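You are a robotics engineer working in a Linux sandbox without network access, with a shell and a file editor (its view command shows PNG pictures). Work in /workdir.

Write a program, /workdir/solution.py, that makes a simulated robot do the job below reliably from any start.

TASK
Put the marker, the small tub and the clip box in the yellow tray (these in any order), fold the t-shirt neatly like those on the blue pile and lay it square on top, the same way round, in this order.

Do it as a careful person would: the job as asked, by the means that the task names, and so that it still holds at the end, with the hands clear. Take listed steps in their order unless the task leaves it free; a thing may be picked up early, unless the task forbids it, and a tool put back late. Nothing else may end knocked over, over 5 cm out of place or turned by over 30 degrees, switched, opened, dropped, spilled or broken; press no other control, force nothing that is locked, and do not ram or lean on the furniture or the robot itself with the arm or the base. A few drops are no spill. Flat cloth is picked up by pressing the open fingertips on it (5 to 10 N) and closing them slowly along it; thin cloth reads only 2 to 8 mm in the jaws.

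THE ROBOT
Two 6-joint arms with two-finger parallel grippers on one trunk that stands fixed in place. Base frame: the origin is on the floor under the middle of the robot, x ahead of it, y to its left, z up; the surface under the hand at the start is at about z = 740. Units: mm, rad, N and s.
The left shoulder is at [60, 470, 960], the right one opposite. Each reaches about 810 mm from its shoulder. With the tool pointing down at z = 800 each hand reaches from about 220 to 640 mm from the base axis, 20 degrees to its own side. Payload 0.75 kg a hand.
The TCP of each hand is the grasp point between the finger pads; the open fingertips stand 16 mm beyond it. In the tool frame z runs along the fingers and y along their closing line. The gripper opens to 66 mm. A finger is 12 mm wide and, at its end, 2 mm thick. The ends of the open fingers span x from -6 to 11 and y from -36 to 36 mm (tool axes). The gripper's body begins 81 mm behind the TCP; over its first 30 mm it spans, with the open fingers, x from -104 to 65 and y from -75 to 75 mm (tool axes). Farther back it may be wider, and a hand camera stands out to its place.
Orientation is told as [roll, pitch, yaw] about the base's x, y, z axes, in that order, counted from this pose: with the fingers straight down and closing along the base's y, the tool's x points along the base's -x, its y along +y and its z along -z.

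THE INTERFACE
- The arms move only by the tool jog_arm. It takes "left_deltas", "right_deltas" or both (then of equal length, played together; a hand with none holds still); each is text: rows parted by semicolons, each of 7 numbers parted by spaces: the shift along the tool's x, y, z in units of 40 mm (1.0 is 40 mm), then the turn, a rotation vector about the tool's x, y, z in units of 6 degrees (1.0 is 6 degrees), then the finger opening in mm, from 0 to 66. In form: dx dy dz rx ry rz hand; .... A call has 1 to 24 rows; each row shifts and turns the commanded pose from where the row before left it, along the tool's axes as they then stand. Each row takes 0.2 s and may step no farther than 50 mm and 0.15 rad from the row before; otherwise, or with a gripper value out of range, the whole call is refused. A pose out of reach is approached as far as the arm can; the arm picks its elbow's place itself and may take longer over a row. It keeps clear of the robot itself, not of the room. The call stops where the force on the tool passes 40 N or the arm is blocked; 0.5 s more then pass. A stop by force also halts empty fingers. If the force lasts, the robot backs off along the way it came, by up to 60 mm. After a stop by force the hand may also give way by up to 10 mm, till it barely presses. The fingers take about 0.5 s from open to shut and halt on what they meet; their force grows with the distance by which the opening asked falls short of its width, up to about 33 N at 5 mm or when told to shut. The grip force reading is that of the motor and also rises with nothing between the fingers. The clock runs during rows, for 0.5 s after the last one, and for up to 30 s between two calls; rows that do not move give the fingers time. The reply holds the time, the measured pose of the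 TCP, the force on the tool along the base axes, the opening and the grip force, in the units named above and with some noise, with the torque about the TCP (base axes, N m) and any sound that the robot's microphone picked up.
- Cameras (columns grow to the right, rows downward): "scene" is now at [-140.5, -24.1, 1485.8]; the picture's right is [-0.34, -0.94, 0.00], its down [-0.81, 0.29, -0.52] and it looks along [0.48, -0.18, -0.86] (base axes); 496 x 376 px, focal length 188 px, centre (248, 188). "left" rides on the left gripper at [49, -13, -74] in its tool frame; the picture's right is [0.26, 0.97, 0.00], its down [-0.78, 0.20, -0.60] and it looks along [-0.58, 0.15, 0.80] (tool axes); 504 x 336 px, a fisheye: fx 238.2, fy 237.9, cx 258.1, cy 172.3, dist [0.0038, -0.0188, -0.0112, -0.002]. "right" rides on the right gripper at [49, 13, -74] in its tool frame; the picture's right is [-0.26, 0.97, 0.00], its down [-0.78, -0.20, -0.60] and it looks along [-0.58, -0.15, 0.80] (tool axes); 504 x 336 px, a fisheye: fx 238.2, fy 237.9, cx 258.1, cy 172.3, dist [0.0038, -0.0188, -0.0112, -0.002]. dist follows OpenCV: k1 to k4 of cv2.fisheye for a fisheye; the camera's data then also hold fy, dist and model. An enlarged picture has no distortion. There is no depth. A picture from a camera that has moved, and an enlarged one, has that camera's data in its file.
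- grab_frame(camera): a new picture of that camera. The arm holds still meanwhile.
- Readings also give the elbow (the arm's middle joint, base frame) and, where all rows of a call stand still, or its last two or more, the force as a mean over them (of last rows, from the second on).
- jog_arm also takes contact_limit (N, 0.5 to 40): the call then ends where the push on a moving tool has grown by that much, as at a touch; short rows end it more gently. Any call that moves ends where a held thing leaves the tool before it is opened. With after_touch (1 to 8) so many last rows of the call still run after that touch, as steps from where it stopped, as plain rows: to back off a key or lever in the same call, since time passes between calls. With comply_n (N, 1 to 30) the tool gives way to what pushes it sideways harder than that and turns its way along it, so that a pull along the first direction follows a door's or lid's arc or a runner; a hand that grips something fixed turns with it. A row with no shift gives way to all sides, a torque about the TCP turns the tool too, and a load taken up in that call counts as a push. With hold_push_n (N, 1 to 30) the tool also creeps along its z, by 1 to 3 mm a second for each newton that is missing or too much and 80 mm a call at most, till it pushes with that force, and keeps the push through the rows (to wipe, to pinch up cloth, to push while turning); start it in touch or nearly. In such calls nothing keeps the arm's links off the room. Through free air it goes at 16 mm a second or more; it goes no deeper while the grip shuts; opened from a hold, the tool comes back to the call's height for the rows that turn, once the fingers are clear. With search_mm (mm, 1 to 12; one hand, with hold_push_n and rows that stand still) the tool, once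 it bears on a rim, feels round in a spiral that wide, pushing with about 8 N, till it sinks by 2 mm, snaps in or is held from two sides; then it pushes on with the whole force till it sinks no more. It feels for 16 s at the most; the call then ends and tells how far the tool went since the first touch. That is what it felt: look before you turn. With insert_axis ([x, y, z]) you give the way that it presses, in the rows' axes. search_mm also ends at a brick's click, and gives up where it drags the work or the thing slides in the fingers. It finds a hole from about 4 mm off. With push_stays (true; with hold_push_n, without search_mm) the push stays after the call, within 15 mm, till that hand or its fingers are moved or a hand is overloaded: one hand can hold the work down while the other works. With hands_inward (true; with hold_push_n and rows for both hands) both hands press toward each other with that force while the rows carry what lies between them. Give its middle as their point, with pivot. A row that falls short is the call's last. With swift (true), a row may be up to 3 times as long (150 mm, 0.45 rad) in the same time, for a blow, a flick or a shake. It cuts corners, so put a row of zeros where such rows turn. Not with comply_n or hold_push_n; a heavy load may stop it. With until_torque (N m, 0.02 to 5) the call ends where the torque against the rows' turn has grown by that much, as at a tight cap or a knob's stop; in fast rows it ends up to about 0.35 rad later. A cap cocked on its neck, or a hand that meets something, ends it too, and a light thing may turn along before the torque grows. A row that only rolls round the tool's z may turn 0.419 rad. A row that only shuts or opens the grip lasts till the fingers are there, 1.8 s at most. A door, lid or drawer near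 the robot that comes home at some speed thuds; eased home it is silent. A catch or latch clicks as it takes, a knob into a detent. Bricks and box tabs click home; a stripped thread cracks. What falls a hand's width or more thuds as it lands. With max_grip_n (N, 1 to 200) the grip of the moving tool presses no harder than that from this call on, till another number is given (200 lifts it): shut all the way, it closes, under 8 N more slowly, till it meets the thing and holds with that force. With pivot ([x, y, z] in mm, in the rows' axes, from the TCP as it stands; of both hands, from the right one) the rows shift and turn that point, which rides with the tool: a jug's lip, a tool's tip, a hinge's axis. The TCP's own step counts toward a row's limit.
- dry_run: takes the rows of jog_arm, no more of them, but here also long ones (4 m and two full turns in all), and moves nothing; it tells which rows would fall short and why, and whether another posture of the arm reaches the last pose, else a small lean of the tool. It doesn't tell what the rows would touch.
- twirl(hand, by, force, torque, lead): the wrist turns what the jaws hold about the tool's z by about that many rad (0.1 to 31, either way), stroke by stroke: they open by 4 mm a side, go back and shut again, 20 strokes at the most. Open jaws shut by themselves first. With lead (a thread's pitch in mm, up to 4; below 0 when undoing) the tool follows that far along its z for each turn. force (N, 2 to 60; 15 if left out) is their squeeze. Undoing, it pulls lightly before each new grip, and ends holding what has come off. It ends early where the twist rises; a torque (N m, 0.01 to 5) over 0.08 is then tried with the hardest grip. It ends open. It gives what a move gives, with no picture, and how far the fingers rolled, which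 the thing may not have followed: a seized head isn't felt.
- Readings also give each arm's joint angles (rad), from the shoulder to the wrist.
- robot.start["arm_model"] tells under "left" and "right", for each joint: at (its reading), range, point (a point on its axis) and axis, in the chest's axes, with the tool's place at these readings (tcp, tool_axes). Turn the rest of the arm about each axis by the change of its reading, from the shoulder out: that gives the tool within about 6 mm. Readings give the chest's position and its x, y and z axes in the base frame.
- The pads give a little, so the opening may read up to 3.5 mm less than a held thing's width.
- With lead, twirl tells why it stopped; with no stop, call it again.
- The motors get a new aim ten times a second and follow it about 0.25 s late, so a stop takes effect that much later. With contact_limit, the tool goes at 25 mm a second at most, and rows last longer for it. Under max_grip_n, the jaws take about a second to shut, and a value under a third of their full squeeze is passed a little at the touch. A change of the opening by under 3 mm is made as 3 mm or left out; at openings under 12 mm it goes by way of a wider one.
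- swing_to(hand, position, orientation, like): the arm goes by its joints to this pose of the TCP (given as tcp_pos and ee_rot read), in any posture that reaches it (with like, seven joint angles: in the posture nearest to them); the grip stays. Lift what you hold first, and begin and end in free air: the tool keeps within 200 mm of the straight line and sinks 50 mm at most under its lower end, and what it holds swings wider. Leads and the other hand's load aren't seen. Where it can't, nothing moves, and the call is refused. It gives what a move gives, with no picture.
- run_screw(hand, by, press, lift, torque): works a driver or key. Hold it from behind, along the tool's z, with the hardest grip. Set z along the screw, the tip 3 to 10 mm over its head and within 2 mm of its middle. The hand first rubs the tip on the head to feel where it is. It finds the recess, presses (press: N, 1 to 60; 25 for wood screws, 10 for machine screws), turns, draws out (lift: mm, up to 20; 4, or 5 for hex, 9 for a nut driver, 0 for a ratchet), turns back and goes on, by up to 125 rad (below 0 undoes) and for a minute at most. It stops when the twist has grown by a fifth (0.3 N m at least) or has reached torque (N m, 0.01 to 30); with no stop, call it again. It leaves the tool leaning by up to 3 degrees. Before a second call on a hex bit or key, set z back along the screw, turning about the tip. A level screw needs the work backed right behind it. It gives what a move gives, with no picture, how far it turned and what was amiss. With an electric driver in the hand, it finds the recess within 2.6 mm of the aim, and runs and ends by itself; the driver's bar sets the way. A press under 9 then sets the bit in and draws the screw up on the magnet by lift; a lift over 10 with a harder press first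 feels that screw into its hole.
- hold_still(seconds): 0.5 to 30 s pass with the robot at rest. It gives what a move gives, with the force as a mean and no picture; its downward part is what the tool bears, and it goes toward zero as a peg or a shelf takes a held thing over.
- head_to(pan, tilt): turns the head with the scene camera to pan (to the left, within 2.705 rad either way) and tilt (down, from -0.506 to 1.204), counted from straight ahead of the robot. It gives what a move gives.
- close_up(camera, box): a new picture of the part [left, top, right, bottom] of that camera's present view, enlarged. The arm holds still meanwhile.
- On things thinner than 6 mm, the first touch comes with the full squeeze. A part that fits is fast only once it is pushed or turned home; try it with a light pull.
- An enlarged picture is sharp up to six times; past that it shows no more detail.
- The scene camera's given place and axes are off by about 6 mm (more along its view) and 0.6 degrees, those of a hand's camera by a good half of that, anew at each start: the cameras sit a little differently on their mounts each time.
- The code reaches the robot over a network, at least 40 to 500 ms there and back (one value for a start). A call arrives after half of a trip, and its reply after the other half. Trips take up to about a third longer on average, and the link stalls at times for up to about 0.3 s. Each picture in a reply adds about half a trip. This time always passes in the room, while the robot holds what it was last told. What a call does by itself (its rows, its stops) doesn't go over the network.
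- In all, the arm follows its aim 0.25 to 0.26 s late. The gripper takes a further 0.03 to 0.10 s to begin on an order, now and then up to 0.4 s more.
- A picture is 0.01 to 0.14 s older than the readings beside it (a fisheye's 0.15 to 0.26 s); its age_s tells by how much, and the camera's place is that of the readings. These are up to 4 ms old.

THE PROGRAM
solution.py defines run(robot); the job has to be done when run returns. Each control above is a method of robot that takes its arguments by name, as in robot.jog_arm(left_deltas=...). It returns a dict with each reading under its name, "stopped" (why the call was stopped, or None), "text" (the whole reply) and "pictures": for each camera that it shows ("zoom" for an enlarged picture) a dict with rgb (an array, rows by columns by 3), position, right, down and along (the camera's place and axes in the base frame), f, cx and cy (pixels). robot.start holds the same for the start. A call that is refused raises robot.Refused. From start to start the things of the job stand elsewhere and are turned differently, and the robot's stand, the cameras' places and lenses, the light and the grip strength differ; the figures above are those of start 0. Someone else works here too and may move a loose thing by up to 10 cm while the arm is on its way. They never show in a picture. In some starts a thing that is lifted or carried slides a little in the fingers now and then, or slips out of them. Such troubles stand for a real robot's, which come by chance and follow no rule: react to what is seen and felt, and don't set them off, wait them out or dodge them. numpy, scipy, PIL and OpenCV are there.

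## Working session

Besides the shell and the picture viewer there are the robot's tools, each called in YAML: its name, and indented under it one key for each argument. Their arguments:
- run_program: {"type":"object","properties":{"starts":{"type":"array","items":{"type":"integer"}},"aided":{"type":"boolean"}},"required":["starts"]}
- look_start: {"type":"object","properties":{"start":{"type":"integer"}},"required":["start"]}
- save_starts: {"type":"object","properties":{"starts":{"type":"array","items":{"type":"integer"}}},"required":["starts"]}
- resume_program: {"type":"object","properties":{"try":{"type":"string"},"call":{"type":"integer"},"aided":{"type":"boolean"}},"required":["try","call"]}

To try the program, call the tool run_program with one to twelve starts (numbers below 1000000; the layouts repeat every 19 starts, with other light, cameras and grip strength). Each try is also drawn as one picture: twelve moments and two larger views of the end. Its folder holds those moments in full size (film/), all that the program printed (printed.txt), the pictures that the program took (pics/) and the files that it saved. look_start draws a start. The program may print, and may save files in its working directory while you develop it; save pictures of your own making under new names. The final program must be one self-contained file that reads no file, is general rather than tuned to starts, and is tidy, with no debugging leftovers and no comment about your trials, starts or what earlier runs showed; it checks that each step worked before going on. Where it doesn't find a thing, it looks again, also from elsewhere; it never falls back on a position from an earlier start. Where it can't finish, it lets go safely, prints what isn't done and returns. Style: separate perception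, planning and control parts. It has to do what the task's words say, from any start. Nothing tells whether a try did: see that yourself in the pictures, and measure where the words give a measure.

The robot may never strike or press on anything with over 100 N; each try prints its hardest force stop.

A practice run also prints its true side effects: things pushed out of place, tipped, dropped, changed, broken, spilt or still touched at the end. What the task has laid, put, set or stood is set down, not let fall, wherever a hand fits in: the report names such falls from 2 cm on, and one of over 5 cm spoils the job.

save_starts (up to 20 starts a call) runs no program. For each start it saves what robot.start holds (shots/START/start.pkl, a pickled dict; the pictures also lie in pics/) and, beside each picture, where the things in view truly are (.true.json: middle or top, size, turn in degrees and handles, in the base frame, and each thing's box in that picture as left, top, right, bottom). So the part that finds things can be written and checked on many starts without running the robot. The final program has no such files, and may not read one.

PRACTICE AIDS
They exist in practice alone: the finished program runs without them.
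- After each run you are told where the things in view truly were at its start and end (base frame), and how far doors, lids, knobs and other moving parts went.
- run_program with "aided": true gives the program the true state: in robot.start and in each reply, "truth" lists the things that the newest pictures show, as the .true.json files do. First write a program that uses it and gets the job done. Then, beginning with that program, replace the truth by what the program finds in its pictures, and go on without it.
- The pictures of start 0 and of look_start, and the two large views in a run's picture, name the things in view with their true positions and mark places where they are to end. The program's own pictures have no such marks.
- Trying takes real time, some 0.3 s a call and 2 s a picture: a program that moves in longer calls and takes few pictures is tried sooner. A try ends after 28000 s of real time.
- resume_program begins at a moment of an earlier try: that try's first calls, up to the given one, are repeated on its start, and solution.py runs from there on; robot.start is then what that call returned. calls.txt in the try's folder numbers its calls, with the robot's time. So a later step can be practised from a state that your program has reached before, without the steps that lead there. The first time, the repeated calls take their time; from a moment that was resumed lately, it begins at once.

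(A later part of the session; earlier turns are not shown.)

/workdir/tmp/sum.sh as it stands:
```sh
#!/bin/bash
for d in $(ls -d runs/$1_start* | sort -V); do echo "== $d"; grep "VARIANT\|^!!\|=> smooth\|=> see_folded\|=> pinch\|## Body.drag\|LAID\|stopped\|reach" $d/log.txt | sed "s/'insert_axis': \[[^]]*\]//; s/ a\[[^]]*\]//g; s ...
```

```bash
cd /workdir && for d in $(ls -d runs/024_start* | sort -V); do echo "== $d"; grep "^!!\|=> smooth\|=> see_folded\|## Folding.pinch\|## Body.drag\|LAID\|stopped\|reach" $d/log.txt | sed "s/'insert_axis': \[[^]]*\]//; s/ a\[[^]]*\]//g; s/(the readings.*//; s/out of reach, approached as far as the arm can//" | uniq | cut -c1-190; done
```

```text
== runs/024_start19
## Folding.pinch ({left:H(415,-10;-41;[ 4. -4.]), right:H(318,-405;-22;[-9.  4.])}, {left:1.5, right:1.5}, None) call 115 t 120.7 real 139
=> smooth (F(415,428;95.3), hem[671. 676. 681.])
## Folding.pinch ({left:H(627,82;-5;[37. -3.]), right:H(272,55;5;[0. 0.])}, {left:2.8, right:2.8}, None) call 132 t 154.6 real 431
=> see_folded (F(216,206;182.8), 371.3)
## Body.drag ({right:H(470,-646;20;[0. 0.])}, {right:H(410,-21;10;[0. 0.])}, 39.0, 66.0) call 154 t 194.8 real 803
=> see_folded (F(215,208;182.4), 371.4)
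## Folding.pinch ({left:H(560,84;-178;[23.  1.]), right:H(312,86;10;[20.  4.])}, {left:2.6, right:5.0}, {right:[18.   0.7]}) call 167 t 212.1 real 866
LAID F(612,-201;-16.0) print in pile frame [ -0.4 -12.8] 1.3
== runs/024_start20
## Folding.pinch ({left:H(411,-12;-41;[ 4. -4.]), right:H(316,-405;-22;[-9.  4.])}, {left:1.5, right:1.5}, None) call 115 t 149.2 real 148
  #127 t=179.9 r=401 n=16 {} L[398. 331. 837.] e[0. 0. 0.] F[-1. -0. -0.] w3.8 R[ 387. -192.  830.] e[0. 0. 0.] F[2. 2. 1.] w0.0 stopped in row 4 (right hand): the held thing left the tool; 
!! Folding shake_out Mishap('the t-shirt is not in both hands')
!! Folding see Failure('the t-shirt is not to be seen')
!! Folding shake_out Failure('the t-shirt is not to be seen')
== runs/024_start21
## Folding.pinch ({left:H(414,-10;-41;[ 4. -4.]), right:H(316,-404;-22;[-9.  4.])}, {left:1.5, right:1.5}, None) call 139 t 137.1 real 139
=> smooth (F(411,436;96.8), hem[681. 681. 681.])
## Folding.pinch ({left:H(634,86;-8;[36. -5.]), right:H(272,58;7;[0. 0.])}, {left:2.8, right:2.8}, None) call 156 t 169.6 real 426
=> see_folded (F(208,209;182.0), 381.5)
## Body.drag ({right:H(505,-633;20;[0. 0.])}, {right:H(410,-21;7;[0. 0.])}, 39.0, 66.0) call 178 t 209.2 real 821
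=> see_folded (F(208,210;181.8), 381.5)
## Folding.pinch ({left:H(562,83;-178;[23.  1.]), right:H(324,88;10;[20.  3.])}, {left:2.6, right:5.0}, {right:[18.   0.6]}) call 191 t 225.6 real 874
LAID F(608,-214;-20.8) print in pile frame [-6.7 -6.4] -3.2
== runs/024_start22
## Folding.pinch ({left:H(414,-11;-41;[ 4. -4.]), right:H(319,-400;-22;[-9.  3.])}, {left:1.5, right:1.5}, None) call 139 t 150.6 real 155
## Body.drag ({left:H(355,348;0;[-3. -0.]), right:H(358,-109;0;[0. 0.])}, {left:H(355,348;0;[-3. -0.]), right:H(359,-168;0;[0. 0.])}, 4, 50) call 157 t 187.2 real 473
=> smooth (F(482,459;89.7), hem[678. 678. 678.])
## Folding.pinch ({left:H(661,87;-25;[ 36. -17.]), right:H(291,104;10;[23.  4.])}, {left:2.8, right:2.8}, None) call 169 t 200.7 real 530
  #175 t=208.1 r=557 n=2 {} L[663.  87. 765.] e[0. 0. 0.] F[-3.  3.  2.] w55.9 R[292. 106. 760.] e[0. 0. 0.] F[-0.  1.  1.] w55.6  left hand : row 1 (row 1: joint 2 at its end (1 is at the s
  #176 t=209.4 r=568 n=3 {'hold_push_n': 10, } L[662.  87. 760.] e[-0. -0. -5.] F[-1.  1.  2.] w55.9 R[291. 106. 751.] e[-0. -0. -8.] F[1. 2. 1.] w55.6  left hand : row 2 (row 2: joint 2 at 
  #177 t=210.5 r=580 n=3 {'hold_push_n': 10, } L[662.  87. 758.] e[-0. -0. -2.] F[ 2. -1.  1.] w55.9 R[292. 107. 747.] e[ 1.  1. -4.] F[1. 0. 6.] w55.9  left hand : row 2 (row 2: joint 2 at 
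  #178 t=211.6 r=592 n=3 {'hold_push_n': 10, } L[661.  87. 754.] e[-1.  1. -4.] F[ 1. -2.  1.] w55.9 R[293. 107. 747.] e[ 1.  0. -0.] F[-2. -5. 10.] w55.9  left hand : row 2 (row 2: joint 2 
  #179 t=214.1 r=624 n=2 {'max_grip_n': 200, 'hold_push_n': 10, } L[659.  88. 749.] e[-2.  0. -5.] F[-0.  1.  2.] w0.0 R[293. 110. 747.] e[ 1.  3. -0.] F[-2. -4. 12.] w3.5  left hand : row 2
  #186 t=221.9 r=698 n=3 {'hold_push_n': 12, } L[665.  85. 751.] e[ 4. -2.  9.] F[ 3. -2.  2.] w62.1  left hand : row 2 (row 2: joint 2 at its end (1 is at the shoulder); short by 0.0 mm and
  #187 t=223.0 r=707 n=3 {'hold_push_n': 12, } L[664.  86. 747.] e[-1.  1. -4.] F[ 4. -2.  3.] w62.1  left hand : row 2 (row 2: joint 2 at its end (1 is at the shoulder); short by 0.0 mm and
  #188 t=224.1 r=718 n=3 {'hold_push_n': 12, } L[664.  86. 747.] e[ 0. -0. -0.] F[ 3. -3.  7.] w62.1  left hand : row 2 (row 2: joint 2 at its end (1 is at the shoulder); short by 0.0 mm and
  #189 t=230.0 r=776 n=2 {'max_grip_n': 200, 'hold_push_n': 12, } L[666.  87. 747.] e[ 1.  1. -0.] F[ 1. -1.  7.] w4.9  left hand : row 2 (row 2: joint 2 at its end (1 is at the shoulder); s
=> see_folded (F(198,217;183.3), 365.0)
## Body.drag ({right:H(531,-623;20;[0. 0.])}, {right:H(410,-21;-4;[0. 0.])}, 39.0, 66.0) call 204 t 256.3 real 983
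=> see_folded (F(199,222;183.2), 364.0)
## Folding.pinch ({left:H(538,103;-177;[10.  1.]), right:H(292,101;11;[18.  3.])}, {left:2.6, right:5.0}, {right:[18.  1.]}) call 216 t 273.0 real 1035
LAID F(612,-220;-23.6) print in pile frame [-12.2 -12.3] -6.1
  #268 t=370.6 r=1780 n=1 {} L[694. 464. 814.] e[0. 0. 0.] F[-0.  0. -0.] w29.7  left hand : row 1 (row 1: joint 2 at its end (1 is at the shoulder); short by 8.0 mm and 0.017 rad)
  #281 t=386.2 r=1791 n=1 {} L[698. 465. 807.] e[0. 0. 0.] F[ 2.  1. -0.] w30.0  left hand : row 1 (row 1: joint 2 at its end (1 is at the shoulder); short by 12.0 mm and 0.017 rad)
  #283 t=388.9 r=1793 n=1 {'max_grip_n': 200} L[693. 465. 788.] e[0. 0. 0.] F[-9.  0.  1.] w23.0 stopped in row 1 (left hand): the force on the tool passed its limit at 44 N 
  #297 t=404.2 r=1805 n=4 {} L[688. 466. 869.] e[0. 0. 0.] F[-1. -1. -2.] w14.0  left hand : row 4 (row 4: the arm is stretched; short by 12.0 mm and 0.017 rad)
  #306 t=415.2 r=1812 n=1 {'max_grip_n': 200} L[711. 465. 787.] e[0. 0. 0.] F[-9.  0. -1.] w25.1 stopped in row 1 (left hand): the force on the tool passed its limit at 40 N 
!! Tidying slide Failure('the tray does not go to its place')
== runs/024_start23
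## Folding.pinch ({left:H(416,-11;-41;[ 5. -4.]), right:H(320,-405;-22;[-9.  3.])}, {left:1.5, right:1.5}, None) call 121 t 144.6 real 147
## Body.drag ({left:H(605,331;2;[0. 0.]), right:H(623,-163;2;[22.  1.])}, {left:H(605,331;2;[0. 0.]), right:H(624,-185;2;[18.  1.])}, 4, 50) call 139 t 183.2 real 459
=> smooth (F(439,435;92.3), hem[678. 676. 674.])
## Folding.pinch ({left:H(634,71;-13;[37. -8.]), right:H(272,76;2;[7. 0.])}, {left:2.8, right:2.8}, None) call 151 t 197.8 real 515
  #158 t=213.2 r=637 n=2 {'max_grip_n': 200, 'hold_push_n': 10, } L[641.  66. 748.] e[ 2. -1.  0.] F[-6.  5.  8.] w3.0 R[274.  83. 746.] e[1. 2. 0.] F[ 1. -1. 12.] w3.2  left hand : row 2 (r
=> see_folded (F(209,213;181.4), 378.9)
## Body.drag ({right:H(499,-639;20;[0. 0.])}, {right:H(410,-21;-3;[0. 0.])}, 39.0, 66.0) call 173 t 245.8 real 968
=> see_folded (F(209,214;180.8), 378.8)
## Folding.pinch ({left:H(558,81;-179;[22.  0.]), right:H(318,90;9;[19.  3.])}, {left:2.6, right:5.0}, {right:[18.   0.2]}) call 187 t 265.6 real 1023
LAID F(600,-236;-28.4) print in pile frame [-34.2 -11.5] -10.9
!! Folding lay_on_pile Failure('the t-shirt does not lie square on the pile')
!! Pile find Failure('the pile is not to be seen')
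!! Pile put_back Failure('the pile is not to be seen')
== runs/024_start24
## Folding.pinch ({left:H(418,-11;-41;[ 5. -4.]), right:H(322,-405;-22;[-8.  3.])}, {left:1.5, right:1.5}, None) call 154 t 148.0 real 166
=> smooth (F(393,406;98.8), hem[667. 669. 670.])
## Folding.pinch ({left:H(626,76;-6;[37. -4.]), right:H(272,34;9;[0. 0.])}, {left:2.8, right:2.8}, None) call 172 t 182.1 real 490
=> see_folded (F(221,201;183.9), 365.0)
## Body.drag ({right:H(531,-590;20;[0. 0.])}, {right:H(410,-21;20;[0. 0.])}, 39.0, 66.0) call 194 t 220.4 real 828
## Body.drag ({left:H(345,-38;-61;[ 0. -0.]), right:H(487,-224;30;[0. 0.])}, {left:H(343,-21;-62;[ 0. -0.]), right:H(481,-210;29;[0. 0.])}, 39.0, 20) call 206 t 237.5 real 879
=> see_folded (F(220,203;183.2), 366.1)
## Folding.pinch ({left:H(561,83;-177;[24.  1.]), right:H(308,81;11;[21.  4.])}, {left:2.6, right:5.0}, {right:[18.  1.]}) call 219 t 249.9 real 918
LAID F(620,-180;-14.5) print in pile frame [  4.3 -12.4] -0.2
== runs/024_start25
## Folding.pinch ({left:H(416,-8;-41;[ 4. -4.]), right:H(319,-402;-22;[-9.  3.])}, {left:1.5, right:1.5}, None) call 120 t 119.5 real 125
=> smooth (F(413,448;94.5), hem[679. 676. 673.])
## Folding.pinch ({left:H(622,91;-1;[37. -0.]), right:H(272,84;4;[12.  1.])}, {left:2.8, right:2.8}, None) call 138 t 153.6 real 406
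=> see_folded (F(219,226;177.9), 374.6)
## Body.drag ({right:H(528,-666;20;[0. 0.])}, {right:H(410,-21;-7;[0. 0.])}, 39.0, 66.0) call 160 t 194.8 real 776
## Body.drag ({left:H(347,-23;-60;[ 0. -0.]), right:H(471,-221;31;[0. 0.])}, {left:H(343,-21;-56;[ 0. -0.]), right:H(481,-210;35;[0. 0.])}, 39.0, 20) call 172 t 212.9 real 826
!! Folding see_folded Mishap('the t-shirt is not folded across')
!! Folding lay_on_pile Mishap('the t-shirt is not folded across')
== runs/024_start26
## Folding.pinch ({left:H(414,-12;-41;[ 5. -4.]), right:H(316,-404;-22;[-9.  4.])}, {left:1.5, right:1.5}, None) call 114 t 110.7 real 133
=> smooth (F(403,446;95.2), hem[676. 675. 674.])
## Folding.pinch ({left:H(616,95;5;[38.  3.]), right:H(272,80;5;[9. 1.])}, {left:2.8, right:2.8}, None) call 131 t 143.1 real 399
=> see_folded (F(213,209;180.8), 374.5)
## Body.drag ({right:H(498,-652;20;[0. 0.])}, {right:H(410,-21;12;[0. 0.])}, 39.0, 66.0) call 153 t 180.9 real 734
=> see_folded (F(212,211;180.3), 374.2)
## Folding.pinch ({left:H(555,74;-180;[23.  0.]), right:H(310,85;8;[20.  3.])}, {left:2.6, right:5.0}, {right:[18.   0.1]}) call 165 t 196.7 real 788
LAID F(611,-199;-16.8) print in pile frame [-5.1 -3.9] -0.7
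== runs/024_start27
## Folding.pinch ({left:H(415,-11;-41;[ 5. -4.]), right:H(319,-404;-22;[-9.  3.])}, {left:1.5, right:1.5}, None) call 129 t 135.0 real 149
## Body.drag ({left:H(604,354;6;[0. 0.]), right:H(651,-101;11;[36.  7.])}, {left:H(604,354;6;[0. 0.]), right:H(657,-160;6;[32.  3.])}, 4, 50) call 147 t 167.9 real 425
=> smooth (F(433,447;96.1), hem[675. 672. 669.])
## Folding.pinch ({left:H(651,100;-9;[37. -6.]), right:H(281,81;6;[11.  1.])}, {left:2.8, right:2.8}, None) call 160 t 182.9 real 477
=> see_folded (F(208,217;183.6), 377.0)
## Body.drag ({right:H(608,-640;20;[0. 0.])}, {right:H(410,-21;17;[0. 0.])}, 39.0, 66.0) call 182 t 225.1 real 854
## Body.drag ({left:H(347,-37;-60;[ 0. -0.]), right:H(489,-223;30;[0. 0.])}, {left:H(343,-21;-62;[ 0. -0.]), right:H(481,-210;29;[0. 0.])}, 39.0, 20) call 192 t 242.7 real 897
=> see_folded (F(207,220;183.0), 377.3)
## Folding.pinch ({left:H(559,100;-177;[17.  1.]), right:H(317,99;11;[18.  3.])}, {left:2.6, right:5.0}, {right:[18.   0.9]}) call 206 t 256.9 real 936
LAID F(609,-188;-15.8) print in pile frame [-2.8 -5.8] -1.0
== runs/024_start28
!! Pile find Failure('the pile is not to be seen')
== runs/024_start29
## Folding.pinch ({left:H(414,-9;-41;[ 4. -3.]), right:H(316,-402;-22;[-9.  4.])}, {left:1.5, right:1.5}, None) call 115 t 108.4 real 107
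=> smooth (F(390,430;98.2), hem[680. 675. 670.])
## Folding.pinch ({left:H(622,87;-2;[37. -1.]), right:H(272,60;8;[0. 0.])}, {left:2.8, right:2.8}, None) call 133 t 141.7 real 370
=> see_folded (F(219,210;179.7), 371.2)
## Body.drag ({right:H(583,-620;20;[0. 0.])}, {right:H(410,-21;16;[0. 0.])}, 39.0, 66.0) call 155 t 185.4 real 752
## Body.drag ({left:H(354,-31;-60;[ 0. -0.]), right:H(494,-218;30;[0. 0.])}, {left:H(343,-21;-60;[ 0. -0.]), right:H(481,-210;30;[0. 0.])}, 39.0, 20) call 165 t 201.2 real 797
=> see_folded (F(217,210;179.3), 372.9)
## Folding.pinch ({left:H(556,67;-181;[26. -0.]), right:H(310,83;7;[23.  3.])}, {left:2.6, right:5.0}, {right:[18.  -0.2]}) call 179 t 214.5 real 834
LAID F(623,-173;-14.1) print in pile frame [ 20.3 -12.9] 2.0
  #233 t=304.6 r=1669 n=8 {} R[ 754. -610.  775.] e[0. 0. 0.] F[-10.   4.   7.] w65.3  right hand : row 8 (row 8: joint 2 at its end (1 is at the shoulder); short by 8.0 mm and 0.017 rad)
!! Pile put_back Failure('the pile is not back in its place')
== runs/024_start30
## Folding.pinch ({left:H(415,-10;-41;[ 4. -4.]), right:H(318,-404;-22;[-9.  4.])}, {left:1.5, right:1.5}, None) call 150 t 179.2 real 215
## Body.drag ({left:H(630,344;-3;[ 2. -0.]), right:H(601,-137;-3;[22. -1.])}, {left:H(630,344;-3;[ 2. -0.]), right:H(599,-171;-3;[13. -1.])}, 4, 50) call 167 t 214.1 real 551
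=> smooth (F(471,466;87.5), hem[682. 679. 676.])
## Folding.pinch ({left:H(634,84;-7;[37. -5.]), right:H(272,120;13;[25.  6.])}, {left:2.8, right:2.8}, None) call 180 t 228.6 real 645
  #183 t=233.2 r=650 n=2 {} L[634.  85. 769.] e[0. 0. 0.] F[ 2. -2.  2.] w56.0 R[270. 119. 775.] e[0. 0. 0.] F[1. 2. 1.] w56.0  right hand : row 2 (row 2: the arm would meet the robot's body
  #185 t=234.3 r=651 n=2 {} L[633.  85. 760.] e[0. 0. 0.] F[1. 0. 2.] w56.0 R[270. 118. 772.] e[0. 0. 0.] F[-0.  1.  2.] w56.0  right hand : row 1 (row 1: the arm would meet the robot's body
=> see_folded (F(217,203;185.8), 370.5)
## Body.drag ({right:H(570,-617;20;[0. 0.])}, {right:H(410,-21;2;[0. 0.])}, 39.0, 66.0) call 211 t 283.8 real 1130
!! Folding see_folded Mishap('the t-shirt is not folded across')
!! Folding lay_on_pile Mishap('the t-shirt is not folded across')
  #249 t=341.8 r=1541 n=5 {} R[ 682. -526.  810.] e[  -8.   -3. -123.] F[ 6. -0. -0.] w66.1 stopped (right hand): the arm was blocked; the commanded pose is now the measured one
```

```bash
cd /workdir && cat meas.py tmp/fin.py tmp/t_fr3.py ms.py fake.py mock.py | cut -c1-260
```

```text
import sys,glob,pickle,cv2,re,numpy as np
from viz import sheet
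g={'__name__':'builtins'}
for f in 'a_base b_see b1_things b2_cloth'.split(): exec(open(f'p/{f}.py').read(),g)
globals().update(g)
def cam(f):
    d=pickle.load(open(f,'rb')); c=object.__new__(Camera); c.__dict__.update(d['cam']); return c,d['truth']
def framed(c,fr,z,U=(230,-230),V=(-70,440),s=1.):
    uv=np.stack(np.meshgrid(np.arange(U[0],U[1],-s),np.arange(V[0],V[1],s)),-1)
    xy=fr.place(uv); px=c.project(np.dstack([xy,np.full(xy.shape[:2],z)])).astype(np.float32)-.5
    return cv2.remap(c.rgb,px,None,cv2.INTER_CUBIC)[:,:,::-1].copy()
def box(im,U=(230,-230),V=(-70,440),s=1.):
    o=im.copy()
    for d,col in ((0,(0,255,0)),(25,(0,0,255)),(-25,(0,0,255))):
        cv2.rectangle(o,(int((U[0]-143-d)/s),int((-d-V[0])/s)),(int((U[0]+143+d)/s),int((372+d-V[0])/s)),col,1)
    return cv2.addWeighted(o,.6,im,.4,0)
from viz import load
def zooms(d):
    cal=pickle.load(open(glob.glob(d+'/m01_cal.pkl')[0],'rb'))
    ts=[float(l.split()[1]) for l in open(d+'/calls.txt') if 'close_up' in l]
    fs=sorted(glob.glob(d+'/pics/*zoom.png'))
    assert len(ts)==len(fs),(len(ts),len(fs))
    return [(t,(lambda f=f:Camera(load(f)).remounted(cal[0]))) for t,f in zip(ts,fs)]
import sys; sys.path.insert(0,'.')
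from meas import *
# fin.py RUN [starts]
run=sys.argv[1]
ds=sorted(glob.glob(f'runs/{run}*'),key=lambda d:int(re.findall(r'start(\d+)',d)[0]))
if len(sys.argv)>2: ds=[d for d in ds if re.findall(r'start(\d+)',d)[0] in sys.argv[2].split(',')]
ims=[];lab=[]
for d in ds:
    s=re.findall(r'start(\d+)',d)[0]
    f=glob.glob(d+'/m*_final.pkl')
    if not f: continue
    c,T=cam(f[-1]); P=[t for t in T if t['name'].startswith('folded')]
    t=[t for t in T if t['name']=='work t-shirt'][0]
    if P:
        p=max(P,key=lambda t:t['centre'][2])
        if p['centre'][2]<760: print('only bottom')
    else:
        last=[x for x in sorted(glob.glob(d+'/m*_pile.pkl')) if x<f[-1]][-1]
        p=max([t for t in cam(last)[1] if t['name'].startswith('folded')],key=lambda t:t['centre'][2])
    fr=Frame(p['centre'][:2],p['yaw']+90); fr=Frame(fr.place((0,-186)),fr.angle)
    print(s,'top',t['top_z']-779,'corners',fr.local(t['corners']).round().tolist(),'own',fr.local(t['own_corners']).round().tolist())
    ims.append(box(framed(c,fr,792))); lab.append(s)
print(t)
cv2.imwrite('tmp/b.png',sheet(ims,4,lab))
import sys; sys.path.insert(0,'.')
from meas import *
def ascam(l):
    c=object.__new__(Camera); c.__dict__.update(l['cam']); return c
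ims=[];lab=[]
for run in sys.argv[1:]:
  for d in sorted(glob.glob(f'runs/{run}*'),key=lambda d:int(re.findall(r'start(\d+)',d)[0])):
    T=open(d+'/log.txt').read()
    calls=re.findall(r'## Folding.see \((.*?)\)',T)
    for f,a in zip(sorted(glob.glob(d+'/m*_see.pkl')),calls):
        if '180' not in a: continue
        L=pickle.load(open(f,'rb')); rgb=TABLE_MAP.view([ascam(l) for l in L],748)
        t=[t for t in L[-1]['truth'] if t['name']=='work t-shirt'][0]
        for r in find_prints(TABLE_MAP,rgb):
            if abs(wrap(r.angle-180))<35:
                U,V,s=(370,-370),(-30,430),1.2
                im=framed(ascam(L[1]),r,748,U,V,s); im=np.clip(255*(im/255.)**0.7,0,255).astype(np.uint8); o=im.copy()
                px=lambda uv:(int((U[0]-uv[0])/s),int((uv[1]-V[0])/s))
                for u in (-250,-143,0,143,250): cv2.line(o,px((u,-30)),px((u,430)),(0,0,255),1)
                for v in (0,372): cv2.line(o,px((370,v)),px((-370,v)),(0,0,255),1)
                im=cv2.addWeighted(o,.5,im,.5,0)
                for c in t['own_corners']+[t['neck']]: cv2.circle(im,px(r.local(c)),4,(0,255,255),-1)
                ims.append(im); lab.append(d[5:]); print(d,r.local(t['own_corners']).round().tolist())
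        break
cv2.imwrite('tmp/a.png',sheet(ims,3,lab))
import sys,glob,cv2,re,numpy as np
from viz import sheet
# ms.py RUN pattern[,pattern] cols [out] [starts]
ds=sorted(glob.glob(f'runs/{sys.argv[1]}*'),key=lambda d:int(re.findall(r'start(\d+)',d)[0]))
if len(sys.argv)>5: ds=[d for d in ds if re.findall(r'start(\d+)',d)[0] in sys.argv[5].split(',')]
cols=int(sys.argv[3]); ims=[];lab=[]
for d in ds:
    fs=sorted(f for p in sys.argv[2].split(',') for f in glob.glob(f'{d}/**/m??_*{p}*.png',recursive=True))
    for f in fs:
        im=cv2.imread(f)
        if 'top_' in f and im.shape[:2]==(514,720):
            o=im.copy()
            for x in range(200,940,100): r=int((940-x)/1.5); cv2.line(o,(0,r),(720,r),(0,0,255),1); cv2.putText(im,str(x),(0,r-2),0,.5,(0,0,255),1)
            for y in range(-600,440,100): r=int((440-y)/1.5); cv2.line(o,(r,0),(r,514),(0,0,255),1); cv2.putText(im,str(y),(r+2,14),0,.5,(0,0,255),1)
            im=cv2.addWeighted(o,.2,im,.8,0)
        s=1500/cols/im.shape[1]; ims.append(cv2.resize(im,None,fx=s,fy=s,interpolation=cv2.INTER_AREA if s<1 else cv2.INTER_CUBIC)); lab.append(re.findall(r'start(\d+)',d)[0]+' '+f.split('/')[-1][1:-4])
cv2.imwrite(sys.argv[4] if len(sys.argv)>4 else 'tmp/a.png',sheet(ims,cols,lab))
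DRAW=False
_T={t['name']:t for t in M.truth if 'centre' in t}
def _fr(n,d):
    t=_T.get(n); return Frame(t['centre'][:2],wrap(t['yaw']+90,180)) if t else d
ST={TRAY:Frame((360,190),8),TUB:_fr('small tub',Frame((600,300),0)),BOX:_fr('clip box',Frame((600,200),20)),MARKER:_fr('marker',Frame((600,100),70))}
locate=lambda kind,cam:ST[kind]
def around(cls,name,before=None,after=None):
    f=getattr(cls,name)
    def g(s,*a,**k):
        if before: before(s,*a)
        o=f(s,*a,**k)
        if after: after(s,*a)
        return o
    setattr(cls,name,g)
def _put(s,item,*a): ST[item.kind]=Frame(ST[TRAY].place(item.slot),ST[TRAY].angle)
around(Tidying,'put_in',lambda s,item,*a:setattr(M,'held',item.width),_put)
GOAL=[None]
def _sl(s,goal): M.held=2.4; GOAL[0]=goal
def _rel(s):
    if GOAL[0]: ST[TRAY]=GOAL[0]; GOAL[0]=None
around(Tidying,'slide',_sl); around(Tidying,'release',None,_rel)
PL=[Frame((490+145*float(os.environ.get('X',0.5)),-740),float(os.environ.get('A',10)))]
Pile.candidates=lambda s,c:[PL[0]]
around(Body,'drag',None,lambda s,a,b,h,o:h>20 and PL.__setitem__(0,PILE_BETWEEN.moved((20,10),3) if len(a)==1 else PILE_BETWEEN))
_pp=plan_push
def plan_push(*a):
    path,end=_pp(*a); PL[0]=end; print('push',show(a),'->',show(end),'contact',a[0].local(path[0].origin).round()); return path,end
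R='/workdir/runs/019_start7/pics/%03d_zoom.png'
def stage(*k): M.stage=[load(R%i) for i in k]; M.k=1
def _shake(s): M.held=5.5; M.stage=[M.z[2],M.z[1]]; M.k=1
around(Folding,'shake_out',_shake)
around(Folding,'let_go',None,lambda s,*a:stage(*NEXT.pop(0)))
NEXT=[(122,123),(144,),(182,)]
around(Folding,'lay_on_pile',lambda s:stage(144))
import sys,os,pickle,json,runpy,numpy as np,glob,cv2
from scipy.spatial.transform import Rotation as Rot
from viz import load
R0=np.diag([-1.,1,-1])
class Refused(Exception): pass
class Mock:
    Refused=Refused
    def __init__(s,st):
        s.start=pickle.load(open(f'/workdir/shots/{st}/start.pkl','rb')); s.truth=json.load(open(f'/workdir/shots/{st}/pics/000_scene.true.json'))['things']; s.start['truth']=s.truth
        s.p={h:np.array(s.start[h+'_tcp_pos']) for h in('left','right')}; s.R={h:Rot.from_euler('xyz',s.start[h+'_ee_rot']).as_matrix()@R0 for h in s.p}; s.w={h:66 for h in s.p}; s.t=0; s.held=0; s.stage='table'
        s.z=[load(f) for f in sorted(glob.glob('/workdir/runs/008_start0/pics/*zoom.png'))]; s.k=0; s.j6={h:None for h in s.p}
    def rep(s):
        r=dict(s.start,stopped=None,t=s.t,pictures={},text='')
        for h in s.p: r.update({h+'_tcp_pos':list(s.p[h]),h+'_ee_rot':list(Rot.from_matrix(s.R[h]@R0).as_euler('xyz')),h+'_gripper_width':max(s.w[h],s.held),h+'_finger_force':33 if s.w[h]<4 else 0})
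        return r
    def jog_arm(s,swift=False,**k):
        for h in s.p:
            if h+'_deltas' not in k: continue
            rows=np.array([[float(x) for x in r.split()] for r in k[h+'_deltas'].split(';')]); assert len(rows)<=24
            worst=(0,); bad=None
            for r in rows:
                m=3 if swift else 1
                assert np.linalg.norm(r[:3])*40<=50*m and np.linalg.norm(r[3:6])*np.radians(6)<=.15*m and 0<=r[6]<=66,r
                s.p[h]=s.p[h]+s.R[h]@r[:3]*40; s.R[h]=s.R[h]@Rot.from_rotvec(r[3:6]*np.radians(6)).as_matrix(); s.w[h]=r[6]
                d=np.linalg.norm(s.p[h]-200*s.R[h][:,2]-[60,470 if h=='left' else -470,960])
                sh=np.array([60,470 if h=='left' else -470,960.]); J=G['joint_axes'](h,s.p[h],s.R[h]); a5=J[4][0]
                j6=np.degrees(np.arctan2(np.cross(a5,s.R[h][:,1])@s.R[h][:,2],a5@s.R[h][:,1]))
                if s.j6[h] is not None: j6=s.j6[h]+(j6-s.j6[h]+180)%360-180
                s.j6[h]=j6; j5=np.degrees(np.arccos(np.clip(J[3][0]@s.R[h][:,2],-1,1))); j4=np.degrees(np.arccos(np.clip(a5@J[1][0],-1,1)))
                if abs(j6)>168 or j5<12 or j5>124 or j4>100: bad=(round(j4),round(j5),round(j6),s.p[h].round().tolist())
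                worst=max(worst,(d,tuple(s.p[h].round().tolist())))
            if bad: print('JOINT',h,bad,'t',round(s.t))
            if worst[0]>603: print('REACH',h,worst[1],round(worst[0]),'t',round(s.t))
        s.t+=.2*len(rows)+.7; return s.rep()
    def swing_to(s,hand,position,orientation,like=None): s.j6[hand]=s.j6[hand] if like else None; s.p[hand]=np.array(position); s.R[hand]=Rot.from_euler('xyz',orientation).as_matrix()@R0; return s.rep()
    def head_to(s,**k): return s.rep()
    def hold_still(s,**k): return s.rep()
    def grab_frame(s,camera): return dict(pictures={camera:load('/workdir/runs/003_start0/pics/010_scene.png') if camera=='scene' else s.start['pictures'][camera]},truth=s.truth)
    def close_up(s,camera,box):
        assert 0<=box[0]<box[2]<=496 and 0<=box[1]<box[3]<=376,box
        s.k+=1; z=s.z[(s.k-1)%4] if s.stage=='table' else s.stage[s.k%len(s.stage)]
        return dict(pictures={'zoom':z},truth=s.truth)
os.makedirs('tmp/mock',exist_ok=True); os.chdir('tmp/mock')
for st in sys.argv[1:]:
    g={'__name__':'sol'}; exec(compile(open('/workdir/solution.py').read(),'/workdir/solution.py','exec'),g); g['Calibration'].solve=lambda *a:True
    G=g; m=Mock(int(st)); g['M']=m; g['load']=load; exec(open('/workdir/fake.py').read(),g)
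    g['run'](m); print(st,'ok',round(m.t))
```

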